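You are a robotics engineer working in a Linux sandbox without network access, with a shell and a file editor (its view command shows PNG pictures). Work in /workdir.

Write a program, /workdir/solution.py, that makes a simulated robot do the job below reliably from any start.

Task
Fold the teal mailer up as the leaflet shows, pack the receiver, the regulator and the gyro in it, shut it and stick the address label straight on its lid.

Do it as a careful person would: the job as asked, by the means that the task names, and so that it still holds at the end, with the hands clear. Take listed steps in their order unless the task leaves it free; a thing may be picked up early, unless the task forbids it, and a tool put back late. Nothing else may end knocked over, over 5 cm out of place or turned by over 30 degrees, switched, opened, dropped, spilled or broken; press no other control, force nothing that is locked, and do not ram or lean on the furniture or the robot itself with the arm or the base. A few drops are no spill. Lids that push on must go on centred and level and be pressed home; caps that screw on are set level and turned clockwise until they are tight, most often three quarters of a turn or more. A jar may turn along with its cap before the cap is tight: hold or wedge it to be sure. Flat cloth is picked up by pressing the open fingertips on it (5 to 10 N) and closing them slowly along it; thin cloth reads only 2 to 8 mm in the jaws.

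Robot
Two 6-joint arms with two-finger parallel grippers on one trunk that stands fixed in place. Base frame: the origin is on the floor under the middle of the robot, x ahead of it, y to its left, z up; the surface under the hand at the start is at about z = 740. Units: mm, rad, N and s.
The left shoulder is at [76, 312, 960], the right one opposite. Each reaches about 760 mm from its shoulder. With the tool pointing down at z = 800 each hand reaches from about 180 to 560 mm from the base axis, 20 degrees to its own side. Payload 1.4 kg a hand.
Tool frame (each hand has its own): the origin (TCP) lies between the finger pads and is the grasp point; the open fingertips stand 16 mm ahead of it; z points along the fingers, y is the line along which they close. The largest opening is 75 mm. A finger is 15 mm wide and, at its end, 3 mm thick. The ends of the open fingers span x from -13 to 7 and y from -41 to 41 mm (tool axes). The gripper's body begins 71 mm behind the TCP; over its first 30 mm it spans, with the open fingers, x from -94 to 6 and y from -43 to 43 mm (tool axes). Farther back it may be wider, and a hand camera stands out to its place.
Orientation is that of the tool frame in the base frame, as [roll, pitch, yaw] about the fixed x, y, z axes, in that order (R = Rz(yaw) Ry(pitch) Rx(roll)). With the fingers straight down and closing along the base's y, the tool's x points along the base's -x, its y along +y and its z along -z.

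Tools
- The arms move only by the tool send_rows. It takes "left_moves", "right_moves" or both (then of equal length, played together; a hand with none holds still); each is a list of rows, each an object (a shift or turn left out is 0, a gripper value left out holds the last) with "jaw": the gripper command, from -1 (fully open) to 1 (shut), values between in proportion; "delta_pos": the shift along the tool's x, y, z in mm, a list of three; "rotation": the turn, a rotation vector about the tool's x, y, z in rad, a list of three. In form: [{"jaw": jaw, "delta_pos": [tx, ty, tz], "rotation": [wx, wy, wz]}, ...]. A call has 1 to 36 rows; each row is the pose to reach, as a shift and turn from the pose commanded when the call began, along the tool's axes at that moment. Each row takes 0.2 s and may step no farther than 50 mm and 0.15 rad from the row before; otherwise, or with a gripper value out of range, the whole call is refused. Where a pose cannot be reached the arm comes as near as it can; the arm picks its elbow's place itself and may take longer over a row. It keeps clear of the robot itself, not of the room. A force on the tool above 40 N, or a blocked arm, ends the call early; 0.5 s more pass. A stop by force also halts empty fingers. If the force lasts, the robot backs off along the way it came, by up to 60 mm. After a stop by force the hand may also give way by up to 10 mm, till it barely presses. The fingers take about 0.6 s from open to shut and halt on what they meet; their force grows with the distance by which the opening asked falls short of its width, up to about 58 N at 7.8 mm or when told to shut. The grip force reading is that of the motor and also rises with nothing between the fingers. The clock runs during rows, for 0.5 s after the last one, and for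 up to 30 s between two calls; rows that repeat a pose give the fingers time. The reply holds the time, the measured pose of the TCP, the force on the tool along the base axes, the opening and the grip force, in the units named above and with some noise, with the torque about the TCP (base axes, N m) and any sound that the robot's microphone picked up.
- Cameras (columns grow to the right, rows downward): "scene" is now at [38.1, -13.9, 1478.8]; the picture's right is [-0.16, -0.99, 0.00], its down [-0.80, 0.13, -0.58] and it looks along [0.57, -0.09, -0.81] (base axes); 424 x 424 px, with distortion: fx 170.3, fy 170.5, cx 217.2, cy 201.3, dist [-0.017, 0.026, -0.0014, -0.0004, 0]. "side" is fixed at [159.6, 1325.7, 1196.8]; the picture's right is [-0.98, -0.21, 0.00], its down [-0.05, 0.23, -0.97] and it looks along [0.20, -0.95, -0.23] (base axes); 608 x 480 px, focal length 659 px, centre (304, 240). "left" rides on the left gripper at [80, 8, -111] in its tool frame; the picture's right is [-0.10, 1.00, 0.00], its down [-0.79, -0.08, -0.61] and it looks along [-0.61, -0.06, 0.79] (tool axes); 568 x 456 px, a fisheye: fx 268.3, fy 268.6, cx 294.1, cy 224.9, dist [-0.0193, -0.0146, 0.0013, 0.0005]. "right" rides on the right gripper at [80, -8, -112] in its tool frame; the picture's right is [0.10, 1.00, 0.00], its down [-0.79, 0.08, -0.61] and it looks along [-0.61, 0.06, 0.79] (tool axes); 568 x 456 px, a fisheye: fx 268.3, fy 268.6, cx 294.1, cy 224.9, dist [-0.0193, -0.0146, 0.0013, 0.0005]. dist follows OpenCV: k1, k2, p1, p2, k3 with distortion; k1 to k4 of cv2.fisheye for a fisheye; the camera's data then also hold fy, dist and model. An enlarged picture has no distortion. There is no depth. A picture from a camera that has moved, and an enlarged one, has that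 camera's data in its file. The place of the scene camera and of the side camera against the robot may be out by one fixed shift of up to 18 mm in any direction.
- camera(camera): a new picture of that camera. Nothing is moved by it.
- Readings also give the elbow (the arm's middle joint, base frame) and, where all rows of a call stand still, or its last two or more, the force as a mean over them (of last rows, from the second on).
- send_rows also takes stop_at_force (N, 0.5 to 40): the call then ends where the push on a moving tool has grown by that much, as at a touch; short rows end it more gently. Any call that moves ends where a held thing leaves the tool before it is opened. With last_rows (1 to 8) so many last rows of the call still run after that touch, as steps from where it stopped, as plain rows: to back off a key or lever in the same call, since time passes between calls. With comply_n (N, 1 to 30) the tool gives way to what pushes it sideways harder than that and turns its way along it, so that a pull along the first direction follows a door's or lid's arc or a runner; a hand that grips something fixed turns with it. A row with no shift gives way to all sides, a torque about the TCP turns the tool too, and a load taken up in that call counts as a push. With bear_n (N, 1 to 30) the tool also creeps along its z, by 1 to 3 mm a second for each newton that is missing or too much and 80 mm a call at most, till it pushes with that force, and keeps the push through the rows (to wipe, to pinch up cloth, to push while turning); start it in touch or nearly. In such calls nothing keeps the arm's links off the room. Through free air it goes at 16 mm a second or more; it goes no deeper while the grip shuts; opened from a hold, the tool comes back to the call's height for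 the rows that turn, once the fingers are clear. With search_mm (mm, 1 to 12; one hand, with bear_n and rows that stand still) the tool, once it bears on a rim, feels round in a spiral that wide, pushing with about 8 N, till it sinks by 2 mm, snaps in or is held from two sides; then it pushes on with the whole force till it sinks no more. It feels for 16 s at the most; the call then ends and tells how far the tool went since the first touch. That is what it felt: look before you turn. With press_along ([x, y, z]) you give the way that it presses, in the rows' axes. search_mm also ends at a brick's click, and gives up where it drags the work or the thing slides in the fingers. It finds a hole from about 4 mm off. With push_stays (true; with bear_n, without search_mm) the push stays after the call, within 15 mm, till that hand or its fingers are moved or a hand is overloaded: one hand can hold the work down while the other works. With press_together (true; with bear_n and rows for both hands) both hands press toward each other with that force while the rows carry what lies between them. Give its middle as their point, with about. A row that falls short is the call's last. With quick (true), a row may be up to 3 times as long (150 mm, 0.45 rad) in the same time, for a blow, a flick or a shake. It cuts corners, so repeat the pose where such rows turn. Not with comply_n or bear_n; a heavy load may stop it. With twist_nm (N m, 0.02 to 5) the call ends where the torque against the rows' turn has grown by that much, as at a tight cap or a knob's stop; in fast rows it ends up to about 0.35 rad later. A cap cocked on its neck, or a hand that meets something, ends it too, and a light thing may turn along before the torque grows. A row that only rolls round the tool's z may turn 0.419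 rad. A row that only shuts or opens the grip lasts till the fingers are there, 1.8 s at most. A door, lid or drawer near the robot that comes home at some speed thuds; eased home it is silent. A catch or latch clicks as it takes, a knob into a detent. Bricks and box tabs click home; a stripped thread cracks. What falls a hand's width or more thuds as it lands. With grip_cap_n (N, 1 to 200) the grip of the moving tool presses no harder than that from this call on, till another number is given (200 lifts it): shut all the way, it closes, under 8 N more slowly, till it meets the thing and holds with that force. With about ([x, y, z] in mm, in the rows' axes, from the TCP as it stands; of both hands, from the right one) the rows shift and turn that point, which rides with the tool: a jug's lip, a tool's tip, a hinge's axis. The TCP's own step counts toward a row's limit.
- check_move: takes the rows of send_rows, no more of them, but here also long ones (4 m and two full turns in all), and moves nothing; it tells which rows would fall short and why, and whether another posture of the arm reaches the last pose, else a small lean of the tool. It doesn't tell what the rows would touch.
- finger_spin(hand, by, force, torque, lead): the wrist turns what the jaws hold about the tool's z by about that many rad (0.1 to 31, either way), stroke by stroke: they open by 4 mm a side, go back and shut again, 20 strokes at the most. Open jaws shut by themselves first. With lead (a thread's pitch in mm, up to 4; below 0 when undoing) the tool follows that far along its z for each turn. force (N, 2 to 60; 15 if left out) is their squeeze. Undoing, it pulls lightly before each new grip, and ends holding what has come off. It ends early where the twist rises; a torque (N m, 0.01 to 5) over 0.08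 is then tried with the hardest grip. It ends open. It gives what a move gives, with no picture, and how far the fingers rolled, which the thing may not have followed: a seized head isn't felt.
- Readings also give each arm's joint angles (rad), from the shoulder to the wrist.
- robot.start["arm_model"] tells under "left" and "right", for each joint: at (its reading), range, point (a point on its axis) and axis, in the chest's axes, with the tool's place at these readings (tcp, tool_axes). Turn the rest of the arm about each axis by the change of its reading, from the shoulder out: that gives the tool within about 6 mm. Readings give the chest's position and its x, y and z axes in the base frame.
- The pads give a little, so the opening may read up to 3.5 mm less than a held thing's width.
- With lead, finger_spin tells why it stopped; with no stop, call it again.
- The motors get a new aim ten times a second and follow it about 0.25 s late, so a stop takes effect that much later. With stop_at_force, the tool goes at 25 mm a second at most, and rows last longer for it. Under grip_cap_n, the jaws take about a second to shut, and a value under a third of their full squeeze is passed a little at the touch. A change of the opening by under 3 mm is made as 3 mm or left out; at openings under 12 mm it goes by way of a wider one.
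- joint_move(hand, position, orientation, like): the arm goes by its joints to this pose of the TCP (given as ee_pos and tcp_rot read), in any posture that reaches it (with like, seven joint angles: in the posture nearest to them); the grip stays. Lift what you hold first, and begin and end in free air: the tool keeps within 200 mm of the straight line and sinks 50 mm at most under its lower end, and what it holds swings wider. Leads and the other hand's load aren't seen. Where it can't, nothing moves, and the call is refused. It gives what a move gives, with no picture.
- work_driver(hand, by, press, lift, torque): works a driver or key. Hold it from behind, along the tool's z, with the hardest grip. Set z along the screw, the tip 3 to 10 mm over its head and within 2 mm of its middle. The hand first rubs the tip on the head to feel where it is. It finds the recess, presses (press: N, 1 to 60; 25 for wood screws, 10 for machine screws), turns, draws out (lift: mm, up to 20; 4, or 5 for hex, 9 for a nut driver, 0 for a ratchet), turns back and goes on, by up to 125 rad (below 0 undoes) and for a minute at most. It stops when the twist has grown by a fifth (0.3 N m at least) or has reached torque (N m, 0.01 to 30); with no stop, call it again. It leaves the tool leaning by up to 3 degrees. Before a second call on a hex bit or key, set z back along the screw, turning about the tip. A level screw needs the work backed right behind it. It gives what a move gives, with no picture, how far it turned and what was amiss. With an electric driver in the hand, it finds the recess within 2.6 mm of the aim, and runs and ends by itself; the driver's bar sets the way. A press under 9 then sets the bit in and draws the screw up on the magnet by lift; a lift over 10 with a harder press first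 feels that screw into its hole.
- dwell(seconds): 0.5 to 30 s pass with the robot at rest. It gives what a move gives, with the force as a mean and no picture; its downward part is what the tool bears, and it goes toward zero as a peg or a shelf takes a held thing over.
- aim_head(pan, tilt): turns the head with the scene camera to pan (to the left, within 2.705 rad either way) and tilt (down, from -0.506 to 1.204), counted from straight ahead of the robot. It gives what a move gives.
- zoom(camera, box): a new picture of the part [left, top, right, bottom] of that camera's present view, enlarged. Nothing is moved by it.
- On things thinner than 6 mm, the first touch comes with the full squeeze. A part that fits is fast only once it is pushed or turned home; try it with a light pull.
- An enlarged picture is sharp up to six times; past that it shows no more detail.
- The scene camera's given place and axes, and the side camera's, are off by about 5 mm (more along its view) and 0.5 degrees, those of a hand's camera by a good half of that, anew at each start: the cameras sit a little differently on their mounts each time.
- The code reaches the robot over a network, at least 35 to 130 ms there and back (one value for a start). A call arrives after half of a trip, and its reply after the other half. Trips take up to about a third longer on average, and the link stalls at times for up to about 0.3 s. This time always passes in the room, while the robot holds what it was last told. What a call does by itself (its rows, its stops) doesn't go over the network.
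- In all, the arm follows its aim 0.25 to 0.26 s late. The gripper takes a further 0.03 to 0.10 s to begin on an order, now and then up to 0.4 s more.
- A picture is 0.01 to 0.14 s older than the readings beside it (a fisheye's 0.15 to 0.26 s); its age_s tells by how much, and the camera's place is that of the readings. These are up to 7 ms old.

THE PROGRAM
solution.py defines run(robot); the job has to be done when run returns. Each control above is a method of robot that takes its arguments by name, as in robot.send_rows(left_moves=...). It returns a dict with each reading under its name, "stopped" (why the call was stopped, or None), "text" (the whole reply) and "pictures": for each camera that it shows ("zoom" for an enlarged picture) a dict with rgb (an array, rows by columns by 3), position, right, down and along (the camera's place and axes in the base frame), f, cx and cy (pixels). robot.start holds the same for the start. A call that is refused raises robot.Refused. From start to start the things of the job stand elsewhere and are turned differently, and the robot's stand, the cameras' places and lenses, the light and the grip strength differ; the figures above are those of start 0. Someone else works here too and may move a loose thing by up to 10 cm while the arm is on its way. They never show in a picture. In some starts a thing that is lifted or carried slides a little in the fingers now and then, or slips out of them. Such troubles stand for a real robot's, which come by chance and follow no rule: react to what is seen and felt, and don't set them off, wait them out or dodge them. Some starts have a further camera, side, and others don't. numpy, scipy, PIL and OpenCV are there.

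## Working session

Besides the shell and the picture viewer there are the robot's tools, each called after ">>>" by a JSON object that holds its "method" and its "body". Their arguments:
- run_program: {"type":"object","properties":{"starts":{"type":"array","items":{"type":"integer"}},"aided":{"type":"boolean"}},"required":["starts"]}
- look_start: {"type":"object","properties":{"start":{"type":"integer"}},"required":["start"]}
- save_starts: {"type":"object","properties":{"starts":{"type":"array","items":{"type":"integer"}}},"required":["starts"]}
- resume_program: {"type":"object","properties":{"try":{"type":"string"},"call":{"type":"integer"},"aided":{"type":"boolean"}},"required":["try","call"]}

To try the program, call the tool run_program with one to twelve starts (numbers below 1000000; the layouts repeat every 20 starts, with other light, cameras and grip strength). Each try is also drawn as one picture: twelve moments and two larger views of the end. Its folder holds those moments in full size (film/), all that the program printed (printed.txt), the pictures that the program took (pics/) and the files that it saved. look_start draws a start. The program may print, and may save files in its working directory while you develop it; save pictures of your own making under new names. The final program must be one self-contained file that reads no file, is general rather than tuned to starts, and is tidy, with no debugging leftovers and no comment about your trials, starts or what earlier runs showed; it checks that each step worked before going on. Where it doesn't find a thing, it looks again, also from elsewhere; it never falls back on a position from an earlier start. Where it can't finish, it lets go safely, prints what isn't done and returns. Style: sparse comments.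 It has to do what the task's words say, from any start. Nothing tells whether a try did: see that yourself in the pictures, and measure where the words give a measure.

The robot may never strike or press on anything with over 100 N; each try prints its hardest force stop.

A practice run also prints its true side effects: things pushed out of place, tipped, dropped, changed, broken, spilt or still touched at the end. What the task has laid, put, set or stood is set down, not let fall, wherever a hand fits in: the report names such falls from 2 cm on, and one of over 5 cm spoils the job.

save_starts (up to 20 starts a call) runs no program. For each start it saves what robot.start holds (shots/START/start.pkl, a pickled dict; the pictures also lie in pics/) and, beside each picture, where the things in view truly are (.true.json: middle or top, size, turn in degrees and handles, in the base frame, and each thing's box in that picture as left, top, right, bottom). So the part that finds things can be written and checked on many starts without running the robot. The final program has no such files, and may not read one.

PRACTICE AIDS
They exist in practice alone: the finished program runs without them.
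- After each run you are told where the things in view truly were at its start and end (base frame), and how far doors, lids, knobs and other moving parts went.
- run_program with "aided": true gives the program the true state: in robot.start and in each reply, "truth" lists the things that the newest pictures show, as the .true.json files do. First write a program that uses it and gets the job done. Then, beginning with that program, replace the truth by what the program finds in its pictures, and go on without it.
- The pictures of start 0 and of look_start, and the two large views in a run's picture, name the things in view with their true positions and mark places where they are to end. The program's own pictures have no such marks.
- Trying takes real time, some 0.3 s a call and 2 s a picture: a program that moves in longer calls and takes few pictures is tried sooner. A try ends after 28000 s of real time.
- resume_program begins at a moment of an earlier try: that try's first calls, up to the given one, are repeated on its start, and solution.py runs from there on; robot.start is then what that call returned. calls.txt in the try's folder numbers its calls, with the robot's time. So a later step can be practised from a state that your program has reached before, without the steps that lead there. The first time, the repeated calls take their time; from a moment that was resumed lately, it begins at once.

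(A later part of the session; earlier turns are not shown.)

>>> {"method": "resume_program", "body": {"try": "104_start1", "call": 108, "aided": true}}

```text
start 1: the program ran to its end; ended at 282 s after 21 calls; force stops 0; side effects: ml box front is still touched; picture: runs/109_start1/film.png
truly, at the start (base frame, mm): teal mailer middle [237.0, 4.0, 741.0], turned -77.0 degrees; receiver middle [443.0, 393.0, 752.0], turned 61.0 degrees; teal mailer inside top [241.0, 5.0, 743.0], turned -77.0 degrees; regulator middle [510.0, 360.0, 753.0], turned 68.0 degrees; gyro middle [376.0, 426.0, 752.0], turned 70.0 degrees; address label middle [278.0, -338.0, 815.0], turned -98.0 degrees; teal mailer back wall middle [323.0, 23.0, 741.0], turned to -0.0 degrees (shut 90.0, open 0.0); teal mailer right outer wall middle [264.0, -118.0, 741.0], turned to -0.0 degrees (shut 90.0, open 0.0); teal mailer right back ear middle [346.0, -89.0, 741.0], turned to 0.0 degrees (shut 90.0, open 0.0); teal mailer right wall top middle [271.0, -152.0, 741.0], turned to 0.0 degrees (shut 90.0, open 0.0); teal mailer front wall middle [151.0, -15.0, 741.0], turned to -0.0 degrees (shut 90.0, open 0.0); teal mailer right front ear middle [177.0, -127.0, 741.0], turned to -0.0 degrees (shut 90.0, open 0.0); spares tray middle [443.0, 393.0, 746.0], turned 64.0 degrees; teal mailer lid middle [407.0, 42.0, 741.0], turned to -0.0 degrees (shut 90.0, open 0.0); teal mailer right inner wall middle [279.0, -185.0, 741.0], turned to 0.0 degrees (shut 90.0, open 0.0); teal mailer right lid wing middle [430.0, -60.0, 741.0], turned to 0.0 degrees (shut 90.0, open 0.0)
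truly, at the end (base frame, mm): teal mailer middle [385.0, -4.0, 742.0], turned -90.0 degrees; receiver middle [443.0, 393.0, 752.0], turned 61.0 degrees; teal mailer inside top [389.0, -4.0, 743.0], turned -90.0 degrees; regulator middle [510.0, 360.0, 753.0], turned 68.0 degrees; gyro middle [376.0, 426.0, 752.0], turned 70.0 degrees; address label middle [278.0, -338.0, 815.0], turned -98.0 degrees; teal mailer left inner wall middle [385.0, 102.0, 811.0], turned to 71.6 degrees (shut 90.0, open 0.0); teal mailer right front ear middle [328.0, -119.0, 772.0], turned to -1.1 degrees (shut 90.0, open 0.0); teal mailer front wall middle [328.0, -4.0, 773.0], turned to 88.1 degrees (shut 90.0, open 0.0); teal mailer left wall top middle [385.0, 129.0, 794.0], turned to 30.8 degrees (shut 90.0, open 0.0); teal mailer left front ear middle [352.0, 86.0, 772.0], turned to 90.0 degrees (shut 90.0, open 0.0); teal mailer left outer wall middle [385.0, 109.0, 766.0], turned to 51.6 degrees (shut 90.0, open 0.0); teal mailer left lid wing middle [456.0, 102.0, 859.0], turned to 0.7 degrees (shut 90.0, open 0.0); teal mailer left back ear middle [421.0, 89.0, 775.0], turned to 84.6 degrees (shut 90.0, open 0.0); teal mailer right outer wall middle [386.0, -129.0, 742.0], turned to 0.2 degrees (shut 90.0, open 0.0); teal mailer right wall top middle [386.0, -163.0, 742.0], turned to 0.2 degrees (shut 90.0, open 0.0)
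truly, parts that move: teal mailer back wall turns from 90 (shut) to 0 (open) degrees: -0 at the start, -0 to 85.7 on the way, 85.7 at the end; teal mailer right outer wall turns from 90 (shut) to 0 (open) degrees: -0 at the start, -0 to 0.2 on the way, 0.2 at the end; teal mailer right back ear turns from 90 (shut) to 0 (open) degrees: 0 at the start, -8.5 to 0 on the way, -7.9 at the end; teal mailer right wall top turns from 90 (shut) to 0 (open) degrees: 0 at the start, 0 to 0.2 on the way, 0.2 at the end; teal mailer front wall turns from 90 (shut) to 0 (open) degrees: -0 at the start, -0 to 88.3 on the way, 88.1 at the end; teal mailer right front ear turns from 90 (shut) to 0 (open) degrees: -0 at the start, -1.1 to -0 on the way, -1.1 at the end; teal mailer lid turns from 90 (shut) to 0 (open) degrees: -0 at the start, -0 to -0 on the way, -0 at the end; teal mailer right inner wall turns from 90 (shut) to 0 (open) degrees: 0 at the start, 0 to 0 on the way, 0 at the end
```

```bash
cd /workdir && W=200 ./o 109 | sed -E 's/ [LR][fb]e=[-0-9]+//g'; for s in 2 6 11 18; do echo == $s; W=210 ./o 104 $s | sed -n '/STAGE 9/,$p' | grep -vE "locate|^  File|^    |MARK|\^\^|\] (over|out)" | head -24; done
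```

```text
[108] start  l 156,-35,84 d 1,0,0 F 0,2,-2 r -56,-62,36 d 3,-2,2 F -1,-1,17 w2 box -3,1,2 0 F=86
[110] under  l 218,-6,4 d -1,2,4 F 2,1,0 r -58,-59,89 d 2,0,1 F 0,0,-2 w2 box 0,-6,27 0 t26 F=62
[111] down  l 215,-2,9 d -2,-2,0 F 4,-1,-1 r -61,-64,36 d 5,5,2 F -2,-2,19 w2 box 1,-3,1 0 Li=4 Lt=4 Lo=6 B=76
[112] half  l 215,-1,28 d -1,-3,-1 F 1,1,-3 box -4,-2,2 0 Li=8 Lt=8 Lo=11
[113] half  l 207,-1,47 d 0,-3,-1 F 3,1,-2 box -4,-2,2 0 Li=8 Lt=9 Lo=19
[114] half  l 197,-1,64 d 0,-3,-1 F 2,-1,-1 box -4,-2,2 0 Li=9 Lt=10 Lo=27
[115] half  l 184,-1,80 d 0,-3,-2 F 1,-1,-2 box -4,-2,2 0 Li=9 Lt=10 Lo=36
[116] raised  l 88,-1,91 d -3,-3,0 F 3,-2,1 r -57,-62,36 d 5,5,2 F -1,-3,19 w2 box -4,-2,1 0 Li=9 Lt=12 Lo=91
[117] open  l 119,-4,85 d 5,-3,-4 F 1,2,0 w66 box -4,-2,2 0 Li=5 Lt=14
[118] rolling  l 96,-8,76 d 9,2,-1 F 2,1,2 w66 box -4,-2,1 0 Lt=41 Li=12 Lo=91
[119] rolling  l 92,-8,55 d 1,2,5 F 2,-1,5 w66 box -4,-2,1 0 Lt=63 Lo=91 Li=47
[120] rolling  l 93,-11,28 d 3,4,4 F -1,-1,3 w66 box -4,-2,1 0 Lt=52 B=76
[123] shut  l 91,-5,23 d -1,-5,-3 F -1,-1,1 w8 box -4,-2,2 0 Li=124 Lt=54 B=77
[125] slid  l 91,-9,9 d -1,-1,4 F -1,2,11 w11 box -4,-2,1 0 Li=122 Lt=55 B=80
[127] let go  l 86,-10,77 d 0,2,1 F 1,-2,0 box -4,-2,1 0 Li=77 Lt=33 Lo=51
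[128] pressed  l 69,-12,61 d 17,6,5 F -4,-1,21 box -4,-2,1 0 Li=84 Lt=32 Lo=68 B=86
True False
MARK 129
== 2
STAGE 9
  spot white [437.5 -33.7 805. ] -135.0 -0.21 0 0.0
  spot white [437.5 -33.7 805. ] -135.0 -0.21 0 0.0
  spot white [ 255.2 -354.   815.1] -91.6 0.89 106 0.93
label ((4.833333333333334), -1, 80, (10, 30), (10, 20))
  spot white [ 334.7 -348.7  814.2] -88.2 0.67 21 0.31
  spot white [ 334.7 -348.7  814.2] -88.2 0.67 21 0.31
truth [249.0, -356.0, 815.0] -93.0
[338]  ! left hand out of reach, approached as far as the arm can: row 2 (row 2: the arm would meet the robot's body; short by 9.0 mm and 0.0 rad)
[339]  ! left hand out of reach, approached as far as the arm can: row 1 (row 1: the arm would meet the robot's body; short by 8.0 mm and 0.017 rad)
[340]  ! left hand out of reach, approached as far as the arm can: row 1 (row 1: the arm would meet the robot's body; short by 7.0 mm and 0.017 rad)
[341] label  l 59,-36,-9 d 0,0,0 F 0,0,0 w22 r -47,-23,136 d 0,-1,-1 F 0,0,0 box -344,116,-74 -0 T=88 L=91
   label [ 347.4 -119.9   74. ] -1.0 0 [815.0, 816.0]
[342]  ! left hand out of reach, approached as far as the arm can: row 1 (row 1: the arm would meet the robot's body; short by 5.0 mm and 0.017 rad)
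[343] peeled  l 60,-35,-10 d 0,0,0 F 0,0,1 w16 r -47,-23,136 d 0,-1,-1 F 0,0,0 box -344,116,-74 -0 T=88 L=91
   label [ 347.4 -119.9   74. ] -1.0 0 [815.0, 816.0]
  spot white [ 255.  -354.   815.3] -91.6 0.88 106 0.93
RETRY the label was missed
[348]  ! left hand out of reach, approached as far as the arm can: row 12 (row 12: the arm would meet the robot's body; short by 42.0 mm and 0.017 rad)
  spot white [317.8 -34.  805. ] -136.1 -0.21 1 0.03
  spot white [317.8 -34.  805. ] -136.1 -0.21 1 0.03
  spot white [ 255.2 -354.   815.1] -91.6 0.89 106 0.94
label ((4.833333333333334), -1, 80, (10, 30), (10, 20))
  spot white [ 252.  -354.7  824.3] -91.2 0.65 84 0.86
== 6
STAGE 9
  spot white [427.7   9.3 805. ] -44.6 -0.2 1 0.02
  spot white [427.7   9.3 805. ] -44.6 -0.2 1 0.02
  spot white [ 312.1 -403.1  815. ] -58.1 0.93 105 0.95
label ((6.993303982289684), 1, 10, (42, 10), (20, 25))
[353]  ! the right forearm leant on something, up to 7 N
[354]  ! the right forearm leant on something, up to 7 N
  spot white [ 307.8 -406.6  814.9] -58.5 0.93 106 0.95
truth [318.0, -404.0, 815.0] -58.0
[356]  ! the right forearm leant on something, up to 17 N | stopped in row 2 (right hand): the arm was blocked; the commanded pose is now the measured one
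RETRY a hand ran into something
[359]  ! the right forearm leant on something, up to 25 N
[360]  ! the right forearm leant on something, up to 16 N
  spot white [426.3  10.7 805. ] -43.4 -0.2 1 0.02
  spot white [426.3  10.7 805. ] -43.4 -0.2 1 0.02
  spot white [ 312.1 -403.1  815. ] -58.1 0.93 105 0.95
label ((6.999100655480979), 1, 10, (42, 10), (20, 25))
[366]  ! the right forearm leant on something, up to 19 N | stopped in row 10 (right hand): the arm was blocked; the commanded pose is now the measured one
RETRY a hand ran into something
[369]  ! the right forearm leant on something, up to 17 N
[370]  ! the right forearm leant on something, up to 22 N | stopped in row 3 (right hand): the arm was blocked; the commanded pose is now the measured one
  spot white [425.6   9.4 805. ] -44.8 -0.2 1 0.02
  spot white [425.6   9.4 805. ] -44.8 -0.2 1 0.02
  spot white [ 312.2 -403.1  815. ] -58.0 0.92 105 0.95
== 11
STAGE 9
  spot white [427.6 -19.2 804.9] -49.3 -0.21 2 0.04
  spot white [427.6 -19.2 804.9] -49.3 -0.21 2 0.04
  spot white [ 359.2 -358.7  814.9] -70.0 0.92 106 0.93
label ((5.339787943906732), -1, 80, (10, 30), (10, 20))
  spot white [ 359.3 -359.2  826.4] -68.8 0.65 103 0.85
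truth [359.0, -356.0, 815.0] -70.0
[341]  ! left hand out of reach, approached as far as the arm can: row 2 (row 2: the arm would meet the robot's body; short by 6.0 mm and 0.0 rad)
[342]  ! left hand out of reach, approached as far as the arm can: row 1 (row 1: the arm would meet the robot's body; short by 7.0 mm and 0.017 rad)
[343]  ! left hand out of reach, approached as far as the arm can: row 1 (row 1: the arm would meet the robot's body; short by 7.0 mm and 0.017 rad)
[344] label  l 62,-31,-13 d 0,0,0 F 2,0,0 w16 r 8,-135,126 d 1,0,-3 F -1,0,0 box -346,147,-85 -22 T=88 L=91
   label [373.2  -5.5  74. ] 21.0 0 [815.0, 816.0]
[346] peeled  l 16,-38,56 d 1,2,16 F 0,-1,-1 w13 r 7,-135,127 d 1,0,-3 F 0,1,-1 box -346,147,-85 -22 L=91 T=88
   label [373.2  -5.5  74. ] 21.0 0 [815.0, 816.0]
  spot white [ 358.7 -365.   814.9] -129.4 -0.13 6 0.15
  spot white [ 358.7 -365.   814.9] -129.4 -0.13 6 0.15
   label [373.2  -5.5  74. ] 21.0 0 [815.0, 816.0]
[356] laid  l 34,-32,73 d -5,8,1 F 0,-1,2 w13 r -149,32,149 d -1,0,1 F 0,-2,0 box -4,-2,1 0 L=91 T=88
   label [373.2  -5.5  74. ] 21.0 0 [815.0, 816.0]
   label [373.2  -5.5  74. ] 21.0 0 [815.0, 816.0]
[368] dabbed  l 228,-38,174 d 2,-2,-4 F 0,0,0 r -151,-2,151 d 1,2,-1 F 0,3,-1 box -4,-2,1 0 L=91
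   label [373.2  -5.5  74. ] 21.0 0 [815.0, 816.0]
  spot white [420.6 -46.6 805. ] -134.8 -0.22 1 0.02
  spot white [420.6 -46.6 805. ] -134.8 -0.22 1 0.02
== 18
STAGE 9
  spot white [419.8 -63.3 805. ] -135.0 -0.2 0 0.0
  spot white [419.8 -63.3 805. ] -135.0 -0.2 0 0.0
  spot white [ 344.8 -375.1  815.1] -70.4 0.92 105 0.93
label ((5.254046510026982), -1, 80, (10, 30), (10, 20))
  spot white [ 342.2 -375.2  825.3] -68.8 0.68 102 0.86
truth [358.0, -368.0, 815.0] -70.0
[366]  ! left hand out of reach, approached as far as the arm can: row 2 (row 2: the arm would meet the robot's body; short by 8.0 mm and 0.0 rad)
[367]  ! left hand out of reach, approached as far as the arm can: row 1 (row 1: the arm would meet the robot's body; short by 7.0 mm and 0.017 rad)
[368]  ! left hand out of reach, approached as far as the arm can: row 1 (row 1: the arm would meet the robot's body; short by 8.0 mm and 0.017 rad)
[369] label  l 62,-29,-13 d 0,0,0 F 0,0,0 w19 r 17,-114,127 d 0,1,-3 F 0,1,0 box -341,171,-84 -21 T=88 L=91
   label [373. -20.  74.] 20.0 0 [815.0, 816.0]
[371] peeled  l 19,-37,61 d -2,0,11 F -4,0,-1 w13 r 17,-115,128 d 1,1,-3 F 0,0,0 box -341,171,-84 -21 L=91 T=88
   label [373. -20.  74.] 20.0 0 [815.0, 816.0]
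  spot white [ 344.6 -381.2  815. ] -133.1 -0.17 5 0.07
  spot white [ 344.6 -381.2  815. ] -133.1 -0.17 5 0.07
   label [373. -20.  74.] 20.0 0 [815.0, 816.0]
[381] laid  l 27,-22,75 d 2,-2,-1 F 0,0,2 w13 r -150,31,149 d 0,0,1 F 0,-1,0 box -9,9,1 1 L=91 T=88
   label [373. -20.  74.] 20.0 0 [815.0, 816.0]
   label [373. -20.  74.] 20.0 0 [815.0, 816.0]
[393] dabbed  l 230,-43,175 d 0,3,-5 F 0,0,0 r -151,-1,149 d 1,1,1 F 1,1,-1 box -9,9,1 1 L=91 T=88
   label [373. -20.  74.] 20.0 0 [815.0, 816.0]
  spot white [405.3 -62.7 805. ] -135.2 -0.2 2 0.04
  spot white [405.3 -62.7 805. ] -135.2 -0.2 2 0.04
```

```bash
cd /workdir && wc -l dev/*.py && cat mk o && sed -n 1,400p dev/steps.py
```

```text
    14 dev/a1.py
     9 dev/a10.py
    23 dev/a2.py
    11 dev/a3.py
    17 dev/a4.py
    10 dev/a5.py
    12 dev/a6.py
    16 dev/a7.py
     4 dev/a8.py
     6 dev/a9.py
    51 dev/box.py
    35 dev/c1.py
     1 dev/cal.py
   311 dev/core.py
     8 dev/d1.py
     8 dev/d2.py
     7 dev/d3.py
     9 dev/d4.py
     8 dev/d5.py
    38 dev/devlib.py
   171 dev/dry.py
    12 dev/e.py
    22 dev/e1.py
    17 dev/e2.py
    39 dev/e3.py
    14 dev/e4.py
    37 dev/e5.py
    26 dev/e6.py
   193 dev/eyes.py
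   183 dev/eyes_099.py
    62 dev/geo.py
    17 dev/lag.py
    23 dev/lay.py
    10 dev/lg.py
    98 dev/lib0.py
    18 dev/mkcal.py
    15 dev/o1.py
     6 dev/o2.py
    18 dev/o3.py
    45 dev/o4.py
    25 dev/o5.py
     9 dev/o6.py
     3 dev/o7.py
    42 dev/o8.py
    61 dev/opt.py
    15 dev/ortho.py
    77 dev/pl.py
    15 dev/pl1.py
    25 dev/pl2.py
     4 dev/pl3.py
    21 dev/pl4.py
    12 dev/pl5.py
    84 dev/pnp.py
    78 dev/poses.py
    34 dev/rec.py
   121 dev/sight.py
   758 dev/steps.py
   643 dev/steps_082.py
   636 dev/steps_084.py
   661 dev/steps_087.py
   670 dev/steps_090.py
   663 dev/steps_094.py
   651 dev/steps_099.py
   747 dev/steps_104.py
   413 dev/steps_old.py
    13 dev/t1.py
    13 dev/t10.py
    17 dev/t11.py
    12 dev/t12.py
    15 dev/t13.py
     8 dev/t14.py
    14 dev/t15.py
    19 dev/t16.py
    15 dev/t17.py
    12 dev/t18.py
    22 dev/t19.py
    43 dev/t2.py
    28 dev/t20.py
    12 dev/t21.py
    13 dev/t22.py
    14 dev/t23.py
    31 dev/t3.py
    48 dev/t4.py
    25 dev/t5.py
    17 dev/t6.py
    11 dev/t7.py
    17 dev/t8.py
    15 dev/t9.py
    16 dev/v1.py
    42 dev/v2.py
    13 dev/v3.py
    11 dev/v4.py
     8 dev/x.py
     4 dev/x1.py
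  8620 total
#!/bin/bash
# mk exp.py [run call [start]]
cd /workdir; { cat dev/core.py dev/box.py dev/sight.py dev/poses.py dev/eyes.py; if [ -n "$2" ]; then echo "STATE = '$(base64 -w0 runs/$(printf %03d $2)_start${4:-*}/state$3.pkl)'"; else echo "STATE = None"; fi; cat dev/devlib.py dev/steps.py $1; } > solution.py; python3 -m py_compile solution.py
#!/bin/bash
cat /workdir/runs/$(printf %03d $1)_start${2:-*}/out.txt | sed -E 's/ (Lfe|Rfe|Lbe|Rbe|Lo|Ro)=(89|90)//g; s/ [LR][ti]=(8[5-9]|9[0-5])//g; s/ [LR]w=9[6-9]//g; s/ [FB]=(8[89]|9[01])//g; s/np.float64//g' | cut -c1-${W:-170}
class Job(Base):
    carrier = None

    def retry(self, step):
        """Does a step. Where it goes wrong, clears the hands away, finds the mailer again and starts the step over."""
        for _ in range(2):
            try:
                return step()
            except Stuck as trouble:
                print('RETRY', trouble)  #D
                self.withdraw()
                self.locate(*[crease for crease, angle in self.angles.items() if angle < 80])
        step()

    def withdraw(self):
        """Sets down or lets go of what the hands hold, and takes them out of the way."""
        self.move({h: [at(*self.pose(h), F=FREE)] for h in HANDS})
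        if self.carrier:
            self.move({self.carrier: [at(self.pose(self.carrier)[0] * V(1, 1, 0) + TABLE * UP)]}, speed=25, stop_at_force=8)
            self.carrier = None
        self.move({h: [at(jaw=jaw_for(min(self.width(h) + 24, 75)))] * 4 for h in HANDS}, grip_cap_n=200)
        for h in HANDS:
            p, R = self.pose(h)
            if p[2] < TABLE + 160 or abs(p[1] - self.O[1]) < 200:
                p = p - 45 * R[:, 2]
                self.move({h: [at(p), at(V(*p[:2], max(p[2], TABLE + 140)))]}, speed=80)
            if SIGN[h] * (self.O[1] - p[1]) < 200:
                self.move({h: [at(V(p[0], self.O[1] - 200 * SIGN[h], max(p[2], TABLE + 170)))]})
        self.pair(V(400, 0, TABLE), *ASIDE)

    def unmoved(self):
        need(self.locate() < 15, 'the mailer has been moved')

    def press(self, s, p, R, jaw, force, via=(), work=None):
        """Brings the holding hand down on a point and has it press there."""
        p = V(*p) - corner(R, -UP)
        self.go(s, work, [at(F=FREE), *via, at(p + UP * 28, R, jaw), at(p + UP * 11)])
        self.go(s, hold=[at(p - UP), at(F=-force * UP)], speed=16)

    def off(self, s, height):
        """The holding hand's place, lifted to this height."""
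        return at(self.tip(s, 1) * V(1, 1, 0) + UP * height)

    def pry(self, s, panel, edge, R, width, push, lift, top):
        """Stands one finger pad against a flap's edge, pushes toward its crease and rises till it stays up."""
        out = V(*PANELS[panel][2], 0)
        lead = -width / 2 * R[:, 1] * np.sign(R[:, 1] @ out) + UP * 5 * abs(R[2, 0])
        start = V(*edge) + lead + 9 * out
        self.go(s, [at(start + UP * 36, R, jaw_for(width)), at(start + UP * 11)])
        self.settle(self.hands(s)[0])
        self.go(s, [at(start - UP), at(F=-2 * UP), at(V(*edge) + lead - UP, F=-1.5 * out - 2 * UP)], speed=13)
        brace = lambda f: at(F=0.5 * f * out - 18 * UP)
        ramp = np.linspace(2, push[0], 5)
        way = [at(F=-f * out - 3 * UP) for f in ramp]
        for a, f in np.linspace((0, push[0]), (top, push[1]), 8)[1:]:
            along, across = out * cosd(a) + UP * sind(a), UP * cosd(a) - out * sind(a)
            way.append(at(folded(panel, edge, {panel: a}) + lead, F=lift * min(a / 14, 1) * across - f * along))
        self.go(s, way, [brace(f) for f in ramp], speed=30)
        self.st(s, 'pried')  #D
        back = folded(panel, edge, {panel: top / 2}) + lead
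        self.go(s, [at(back, F=FREE), at(back + 10 * out + 25 * UP)], brace(0), speed=80)
        self.st(s, 'free')  #D

    def size_up(self):
        for tilt in (1.08, 0.98, 1.18):
            self.call('aim_head', pan=0, tilt=tilt)
            if self.calibrate():
                self.park()
                self.locate()
                return
        raise Stuck('the flat mailer is not in sight')

    def choose_start(self):
        """The side to begin on, and the place nearest to the blank's own where both hands work on it with ease."""
        O, M, taken, best = self.O, self.M, cKDTree(np.vstack([self.taken, UP])), (np.inf,)
        outline = np.vstack([P[0, ::5] for P in CARDS.values()])
        work, hold = [at((110, 183, 48), PRY), self.grip(70)], [at((-68, 165, 30), PIN), at((-70, 0, 0), HOLD)]
        moves = product(range(-120, 31, 30), range(-90, 91, 30), range(-36, 37, 12), (1, -1))
        for toll, dx, dy, spin, s in sorted((np.hypot(x, y) / 20 + abs(a) / 6 + 4 * any((x, y, a)), x, y, a, s) for x, y, a, s in moves):
            if toll > best[0]:
                break
            self.O, self.M = O + V(dx, dy, 0), rz(np.radians(spin)) @ M
            room = taken.query(self.O + outline @ self.M.T)[0].min() if toll else 99
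            beside = taken.query(self.O + self.M @ V(175 * s, 183, 0))[0]
            lack = V(12 - room, 40 - beside, self.edge + 60 - self.O[0], *(25 - V(*self.ease(s, work, hold))))
            best = min(best, (toll + (np.maximum(lack, 0) ** 2).sum() / 15, s, self.O.tolist(), spin))
        self.O, self.M = O, M
        print('start', best)  #D
        return best[1], V(*best[2]), rz(np.radians(best[3])) @ M

    def glide(self, s, O, M, work, hold, **extra):
        """Takes the mailer's frame to a new place, with both hands riding along."""
        O0, M0, spin, ways = self.O, self.M, turn_of(self.M.T @ M), {h: [] for h in self.hands(s)}
        for t in np.linspace(0, 1, 5)[1:]:
            self.O, self.M = O0 + (O - O0) * t, M0 @ turn(spin * t)
            for way, pose in zip(ways.values(), (work, hold)):
                way.append(self.world(s, pose))
        self.move(ways, **extra)

    def drag(self, O, M):
        """Both hands press on the mailer and slide it."""
        def both(*way, **extra):
            self.go(1, list(way), [mirrored(w) for w in way], **extra)
        p = V(85, 10, CARD) - corner(DRAG, -UP)
        hover = at(p + UP * 60, DRAG, SHUT)
        self.fly(1, hover, mirrored(hover))
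        self.unmoved()
        both(at(p + UP * 11))
        both(at(p - UP), at(F=-4 * UP), speed=16)
        pulls = [at(p - UP, DRAG, F=1.8 * self.M.T @ unit(O + M @ (p * V(s, 1, 0)) - self.O - self.M @ (p * V(s, 1, 0))) - 4 * UP) for s in (1, -1)]
        self.glide(1, O, M, pulls[0], at(*mirrored(pulls[0])[:3], pulls[1][3]), speed=50)
        self.st(1, 'dragged', True)  #D
        both(at(F=-2 * UP), at(F=FREE), hover, speed=100)

    def pinch_wing(self, s):
        self.fly(s, at((115, 140, 70), PRY, jaw_for(60)), at((-80, 125, 70), PIN, OPEN))
        self.unmoved()
        self.press(s, (-68, 165, CARD), PIN, OPEN, 18)
        self.pry(s, 'wing+', (135.4, 183, 0), PRY, 60, (12, 12), 4, 52)
        L = self.grip(0)[1]
        low = V(124, 184, 3) + 30 * L[:, 1] * np.sign(L[2, 1])
        self.go(s, [at(low + V(30, 0, 35), L), at(low + V(30, 0, 0))], speed=100)
        self.go(s, [at(low), self.grip(0), at(jaw=SHUT)], speed=50, grip_cap_n=20)
        self.st(s, 'pinch')  #D

    def grip(self, back, front=0, across=0, along=0, wing=None):
        """The pose of the hand that pinches the wing, with the base tipped up about the front crease."""
        B, c, a = rx(np.radians(front)), V(0, -FRONT, 0), back + front
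        Q, t = fold({'back': back, 'wing+': np.interp(a, (80, 110), (55, 30)) if wing is None else wing})['wing+']
        R = B @ Q @ rz(np.radians(min(a * 0.75 - 15, 54))) @ ori((-1, 0, 0), (0, -1, 0))
        return at(c + B @ (Q @ V(121, 184, CARD / 2) + t - c) + 10 * R[:, 2], R, F=rx(np.radians(a)) @ V(0, along, across))

    def lift_lid(self, s):
        self.press(s, (-70, 0, CARD), HOLD, SHUT, 16, [self.off(s, 28)])
        self.go(s, [self.grip(a, 0, 3) for a in np.linspace(0, 70, 7)[1:]], speed=80)
        self.wait(2)
        self.st(s, 'top')  #D
        self.go(s, [self.grip(a) for a in (60, 50, 40)], speed=90)
        self.go(s, hold=[at(F=FREE), self.off(s, 30)])
        self.st(s, 'rest')  #D

    def break_front(self, s):
        self.press(s, (40, -76, CARD), lean(0.45, 0.46, 180), SHUT, 17, work=self.grip(40))
        self.go(s, [self.grip(a, 0, 3, -np.interp(a, (40, 70), (1, 4))) for a in np.linspace(40, 98, 7)[1:]], speed=80)
        self.wait(3)
        self.st(s, 'upright')  #D
        self.go(s, [self.grip(a) for a in (84, 70, 56)] + [self.grip(54, f, 0.5, 2.5) for f in range(10, 61, 10)], speed=80)
        self.st(s, 'top')  #D
        self.go(s, [self.grip(54, 60, 0.5, 2.5, wing) for wing in (10, -10, -28)], speed=80)
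        self.wait(2)
        self.st(s, 'untwisted')  #D
        self.go(s, [self.grip(55, 56, 0.5, 1.5, -12), self.grip(58, 46, 0.7, wing=0), self.grip(56, 35, wing=0), at(jaw=OPEN), at()], speed=80)
        self.go(s, [at(self.tip(s) - 55 * self.grip(56, 35, wing=0)[1][:, 2]), at(jaw=SHUT)], grip_cap_n=200)
        self.go(s, hold=[at(F=FREE), at((40, -74, 20))], speed=15)
        self.go(s, hold=[at((30, -75, 60)), at((-170, -40, 150))])
        self.fly(s, at((170, -40, 150), ori((-1, 0.35, -1), (1, -1, 0))))
        self.st(s, 'free')  #D

    def break_creases(self):
        """Breaks the long creases, and on the way carries the blank by its wing to where it is folded."""
        if self.angles.get('back', 0) < 15:
            self.park()
            self.survey()
            self.make_room()
            self.side, O, M = self.choose_start()
            if not np.allclose(O + M[0], self.O + self.M[0]):
                self.drag(O, M)
                self.locate()
                self.st(1, 'located')  #D
            self.pinch_wing(self.side)
        else:
            p, R, _, _ = self.grip(self.angles['back'], wing=15)
            self.fly(self.side, at(p - 70 * R[:, 2], R, jaw_for(60)), at((-130, -40, 70), HOLD))
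            self.go(self.side, [at(p), at(jaw=SHUT), at(), at()], speed=60, grip_cap_n=20)
        s = self.side
        need(self.pinches(s), 'the wing was missed')
        self.lift_lid(s)
        self.angles.update({'back': 40 if self.pinches(s) else 18, 'wing' + TAG[s]: 55})
        need(self.pinches(s), 'the wing slipped out')
        self.glide(s, V(380, np.clip(0, self.right + 240, self.left - 255), TABLE), SQUARE, self.grip(40), at((-130, -40, 70), HOLD), speed=70)
        self.st(s, 'carried')  #D
        self.locate('back')
        need(self.pinches(s), 'the wing slipped out')
        self.break_front(s)
        self.angles = {'front': 26, 'back': 45}
        self.locate('front', 'back')
        self.st(1, 'located')  #D
        need(self.angles['front'] > 12 and self.angles['back'] > 25, 'the long creases did not break')

    def crease_front(self, rest):
        R = lean(-0.9, 0.08, -4)

        def push(a, force=0, gap=0):
            edge = folded('front', (34, -119.3, 0), {'front': a})
            face = folded('front', (34, -np.interp(a, (90, 135), (96, 104)), 0), {'front': a})
            tip = edge - UP * min(20, edge[2] - 8) if a < 85 else face
            way = V(-0.1, sind(max(a, 90)), min(cosd(a), 0.2 * cosd(a)))
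            return at(tip + V(0, 37.5 - gap, 4), R, OPEN, force * way)
        start = push(rest, 0, 11)[0]
        self.press(1, (-55, 30, CARD), lean(0.55, 0, 180), jaw_for(30), 20, work=[at(start + UP * 60, R, OPEN), at(start + UP * 25)])
        self.go(1, at(start), speed=40)
        angles = np.linspace(rest, 138, 11)
        force = np.interp(angles, (rest, 50, 80, 95, 120, 138), (1, 3, 4.2, 5.5, 6.5, 9))
        self.go(1, [push(*af) for af in zip(angles, force)], [at(F=(0, -0.3 * f, -20)) for f in force], speed=40)
        self.wait(3)
        self.st(1, 'over')  #D
        self.go(1, [push(120, 4), push(100, 1), push(84), push(68), at(push(68)[0] + V(30, 0, 60))], at(F=(0, 0, -20)), speed=90)
        self.st(1, 'free')  #D

    def on_lid(self, a, force=0, y=238, clear=0, drag=0):
        """The shut fingers behind the back wall or the lid, with the wall at this angle."""
        R = ori(blend(a, (40, 90, 122), [(-1, 0.65, -0.6), (-1, 0.25, -0.7), (-0.8, -0.1, -1)]), (0, -1, np.interp(a, (40, 75), (-0.9, 0))))
        panel = 'tuck' if y > TUCK else 'lid' if y > LID else 'back'
        p, R, jaw, F = behind(panel, (np.interp(y, (106, 238), (36, 58)), y), {'back': a}, R, force)
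        return at(p + V(clear, 0, 0), R, jaw, F - drag * force * V(0, cosd(a), sind(a)))

    def crease_back(self, rest):
        push = self.on_lid
        self.press(1, (-203, 0, CARD), lean(0.55, 0, 180), OPEN, 18, [self.off(1, 28), at((-203, 0, 40))], work=[at((150, -20, 160)), push(75, clear=50)])
        self.go(1, [push(rest + 10, clear=42), push(rest - 9, clear=42), push(rest - 9)], speed=120)
        self.go(1, [push(a, np.interp(a, (rest, rest * 1.8), (0, 2.6))) for a in np.linspace(rest, 134, 10)], speed=110)
        self.st(1, 'tuck')  #D
        self.go(1, [push(133, 170 / (y - FRONT), y, drag=0.5) for y in (215, 185, 160, 140)], speed=70)
        self.st(1, 'wall')  #D
        for force in (7, 9.5, 11.5, 13.5):
            self.go(1, push(147, force, 140, drag=0.15), speed=25)
            _, y, z = self.felt(1)
            self.st(1, (force, round(np.degrees(np.arctan2(z - CARD / 2, y - FRONT)))))  #D
            if np.degrees(np.arctan2(z - CARD / 2, y - FRONT)) > 146:
                break
        self.wait(3)
        self.st(1, 'over')  #D
        self.go(1, [push(138, 2, 140), push(122, 0, 175)] + [push(a) for a in (116, 104, 92, 79)] + [push(79, clear=90)], speed=140)
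        self.st(1, 'free')  #D

    def fold_walls(self):
        if self.angles['front'] < 55:
            self.crease_front(self.angles['front'])
            self.angles['front'] = 78
            self.locate('front', 'back')
            self.st(1, 'located')  #D
            need(self.angles['front'] > 55, 'the front wall does not stay up')
        self.crease_back(self.angles['back'])
        self.go(1, at((190, -40, 150)), [at(F=FREE), self.off(1, 40), at((-170, -40, 170))])
        self.angles['back'] = 86
        self.locate('front', 'back')
        self.st(1, 'located')  #D
        need(self.angles['back'] > 74, 'the back wall does not stay up')

    def hold_front(self, s):
        """The holding hand pinches the front wall, keeps it upright and bears on it."""
        p, R = PINCH
        self.go(s, hold=at(p + V(0, -8, 55), R, OPEN))
        self.unmoved()
        self.go(s, hold=at(p + V(0, -8, 0)), speed=90)
        self.go(s, hold=[at(p, jaw=jaw_for(20)), at(jaw=SHUT), at(), at(), at(F=-15 * UP)], speed=15)
        self.st(s, 'holds', True)  #D
        need(self.pinches(s, 1), 'the front wall was missed')

    def shift(self, s, x, y):
        """The holding hand slides the mailer along the table and sets it square."""
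        self.go(s, hold=at(F=FREE))
        self.O, self.M = V(x, y, TABLE), SQUARE
        self.go(s, hold=[at(*PINCH), at(), at(F=-15 * UP)], speed=70)
        self.st(s, 'shifted', True)  #D

    def let_go(self, s):
        self.go(s, hold=[at(F=FREE), at(jaw=jaw_for(30)), at(), at(self.tip(s, 1) + V(-20, 0, 60))], speed=100)
        self.go(s, hold=mirrored(at(*ASIDE, SHUT)))

    def stand_back(self, s):
        push = self.on_lid
        self.go(s, [at((190, 40, 170)), push(60, clear=90), push(60)])
        self.go(s, [push(75, 0.5), push(92, 1.5)], speed=110)
        self.st(s, 'stood')  #D
        self.go(s, [push(78), push(78, clear=90), at((200, 0, 170))])
        self.st(s, 'free')  #D

    def fold_ear(self, s, wall):
        keys = {'back': [(-1.15, -0.17, -86), (-1.25, -0.2, -82), (-1.7, -0.2, -87), (-2, 0.4, -100), (-1.7, 1.1, -120), (-1.25, 1.35, -146)],
                'front': [(-0.6, 0.3, 16), (-0.65, 0.4, 16), (-0.9, 0.45, 11), (-1, 0.35, 9), (-1, 0.25, 9), (-1, 0.1, 10)]}[wall]

        def push(e, force=0):
            R = lean(*blend(e, range(0, 151, 30), keys))
            return behind(wall + ' ear+', blend(e, (30, 100), [(132, 80), (127, 85)]) * (1, 1 if wall == 'back' else -1), {wall: np.interp(e, (80, 150), (87, 77 if wall == 'back' else 87)), wall + ' ear+': e}, R, force)
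        start = push(-42)
        self.go(s, [at(start[0] + (V(50, 0, 55) if wall == 'back' else V(10, 0, 70)), start[1], SHUT), start])
        self.go(s, [push(e, np.interp(e, (0, 150), (1.5, 2.6))) for e in range(-26, 157, 13)], speed=70)
        self.wait(4)
        self.st(s, wall)  #D
        self.go(s, [push(e) for e in (130, 105, 80, 65)] + [at(push(65)[0] + V(45, -10, 55))], speed=100)
        self.st(s, 'free')  #D

    def raise_side(self, s):
        """The holding hand lifts the mailer till the fingers get under the side flap's edge.
        They follow that edge up with the lightest push, which spares the two outer creases."""
        def push(x, z, a, across=0, along=0):
            F = across * V(-sind(a), 0, cosd(a)) - along * V(cosd(a), 0, sind(a))
            return at((x, -4, z), lean(np.interp(a, (35, 60), (-0.7, -0.45)), 0.55, -90), SHUT, F)
        before = self.felt(s, 1)
        self.go(s, [push(245, 85, 0), push(240, 8, 0)], [at(F=FREE), at(PINCH[0] + (52 if s < 0 else 33) * UP)], speed=100)
        self.go(s, push(217, 8, 0), speed=50)
        self.st(s, 'under', True)  #D
        self.go(s, [push(self.felt(s)[0] - 5, 9, 14, 0.8, 0.8), at()], [at(PINCH[0], F=(1, 0, 0)), at(F=-15 * UP)], speed=35)
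        self.st(s, 'down', True)  #D
        self.O = self.O + self.M @ ((self.felt(s, 1) - before) * V(s, 1, 0))
        for _ in range(4):
            x, _, z = ry(np.radians(-8)) @ (self.felt(s) + V(6 - SIDE, 0, 20))
            self.go(s, push(x + SIDE - 6, z - 20, np.degrees(np.arctan2(z, x)), 1, 0.9), speed=50)
            self.st(s, 'half')  #D
        self.go(s, [push(SIDE + r * cosd(a) + 2, r * sind(a) + 2, a, 1.6) for a, r in ((52, 105), (62, 101), (74, 96), (86, 92), (97, 90))], speed=70)
        self.st(s, 'raised', True)  #D

    def roll_side(self, s):
        def bend(a, r, force, width=66):
            R = lean(np.interp(a, (45, 120), (-0.45, -0.05)), 0.58, -90)
            top = min(max(a - 13, 0.55 * a), 95)
            Q, t = fold({'outer+': 90, 'top+': top, 'inner+': a - top})['inner+']
            tip = Q @ V(INNER + r, -12, 0) + t - corner(R, Q[:, 2]) * V(0, 1, 1) - 1.5 * Q[:, 2] * V(1, 0, 0)
            force = force * blend(a, (20, 45, 90, 135), [(-1, 0, -0.25), (-0.8, 0, -0.6), (-0.2, 0, -1), (0.2, 0, -1)])
            return at(tip + R[:, 1] * np.sign(R[0, 1]) * width / 2, R, jaw_for(width), force)
        self.go(s, bend(5, 22, 1.5), speed=80)
        self.st(s, 'open')  #D
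        way = [bend(*w) for w in ((18, 22, 4.5), (32, 22, 7), (48, 22, 6), (66, 22, 5.5), (84, 23, 5.5), (102, 26, 6),
                                  (118, 29, 7), (135, 34, 5), (148, 40, 3.8))]
        for part in (way[:3], way[3:6], way[6:]):
            if np.linalg.norm(self.tip(s) - self.felt(s)) > 22:
                return False
            self.go(s, part, [at(F=(-0.6 * w[3][0], 0, -15)) for w in part], speed=26)
            self.st(s, 'rolling')  #D
        return True

    def seat(self, s):
        """Squeezes the rolled wall shut, drags its tabs into the slots and presses them home."""
        self.go(s, at((90, -10, 20), ASTRIDE, F=FREE), at(F=-15 * UP), speed=40)
        self.go(s, at(jaw=jaw_for(35)))
        for squeeze in range(5):
            self.go(s, [at(jaw=jaw_for(24))] * 2 + [at(jaw=SHUT)] * 3)
            self.st(s, 'shut')  #D
            if self.width(self.hands(s)[0]) < 12.5:
                break
        if self.clicks < 2:
            self.go(s, at(jaw=SHUT), grip_cap_n=9)
            self.go(s, [at(F=-14 * UP), at((90, -10, 13))] + [at()] * 3, speed=12)
            self.st(s, 'slid')  #D
        self.go(s, [at(F=FREE), at(jaw=jaw_for(35)), at(), at(), at((90, -28, 90))], grip_cap_n=200)
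        self.go(s, [at((86, -15, 90), lean(-0.1, 0.45, -60), SHUT), at((86, -8, 78))])
        self.st(s, 'let go')  #D
        self.go(s, [at((86, -6, 66)), at(F=-22 * UP), at()], speed=15)
        self.st(s, 'pressed')  #D
        self.go(s, [at(F=FREE), at((92, -20, 95))])
        return self.clicks >= 2

    def close_side(self, s):
        """Folds in the ears of one side and rolls its wall over them till both tabs click."""
        self.hold_front(s)
        self.shift(s, self.depth, max(0, self.right + 340) if s > 0 else np.clip(0, self.right + 232, self.left - 270))
        self.angles['front'] = 87
        self.locate(*['back'] * (s < 0))
        self.st(s, 'located')  #D
        if 'front ear' + TAG[s] not in self.angles:
            self.fold_ear(s, 'back')
            if s < 0:
                self.stand_back(s)
            self.fold_ear(s, 'front')
            self.angles.update({'front ear' + TAG[s]: 96, 'back ear' + TAG[s]: 92})
        self.mark()  #D
        self.clicks = 0
        for _ in range(3):
            self.raise_side(s)
            self.angles['outer' + TAG[s]] = 50
            if self.roll_side(s) and not self.seat(s):
                self.go(s, at((90, -35, 90), ASTRIDE, jaw_for(50)))
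                self.seat(s)
            if self.clicks >= 2:
                break
            self.go(s, [at(F=FREE), at((100, -40, 160)), at((250, -30, 160))], at(F=-15 * UP))
        need(self.clicks >= 2, 'the tabs of a side wall did not click')
        self.angles.update(WALLS[s], front=89, back=89)
        self.go(s, at(*ASIDE))
        if s > 0:
            self.shift(s, self.depth, max(min(0, self.left - 290), self.right + 300))
        self.let_go(s)
        self.locate()
        self.st(1, 'located')  #D

    def spot(self, cam, colour, shape, centre, reach, turns=range(0, 180, 10), rise=1):
        """Looks for a solid of one colour around a place. Gives where it stands and how it is turned, or None."""
        place = lambda x: (centre + shift + x[:3], rz(spin + x[3]))
        for pale in (None, colour):
            shift, spin, score = search(sort_colours(cam, pale), colour, [shape + centre], centre, reach, turns, 2)
            x, _, agree, share = fit(cam, colour, lambda x: [place(x)[0] + shape @ place(x)[1].T], (4 + rise, 4 + rise, rise, 0.15), 6 + rise / 2)
            print('  spot', colour, place(x)[0], np.degrees(spin + x[3]).round(1), round(score, 2), agree, round(share, 2))  #D
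            if score > 0.5 and agree > 15 and share > 0.6:
                return place(x)

    def seek(self, colour, shape, z, near, **extra):
        """Looks around a likely place first, then all over the table, then with the hands' cameras."""
        side = np.sign(near[1] - 1)
        for x, y, reach in ((*near[:2], 130), (450, 300 * side, 260), (450, 0, 260), (450, -300 * side, 260)):
```

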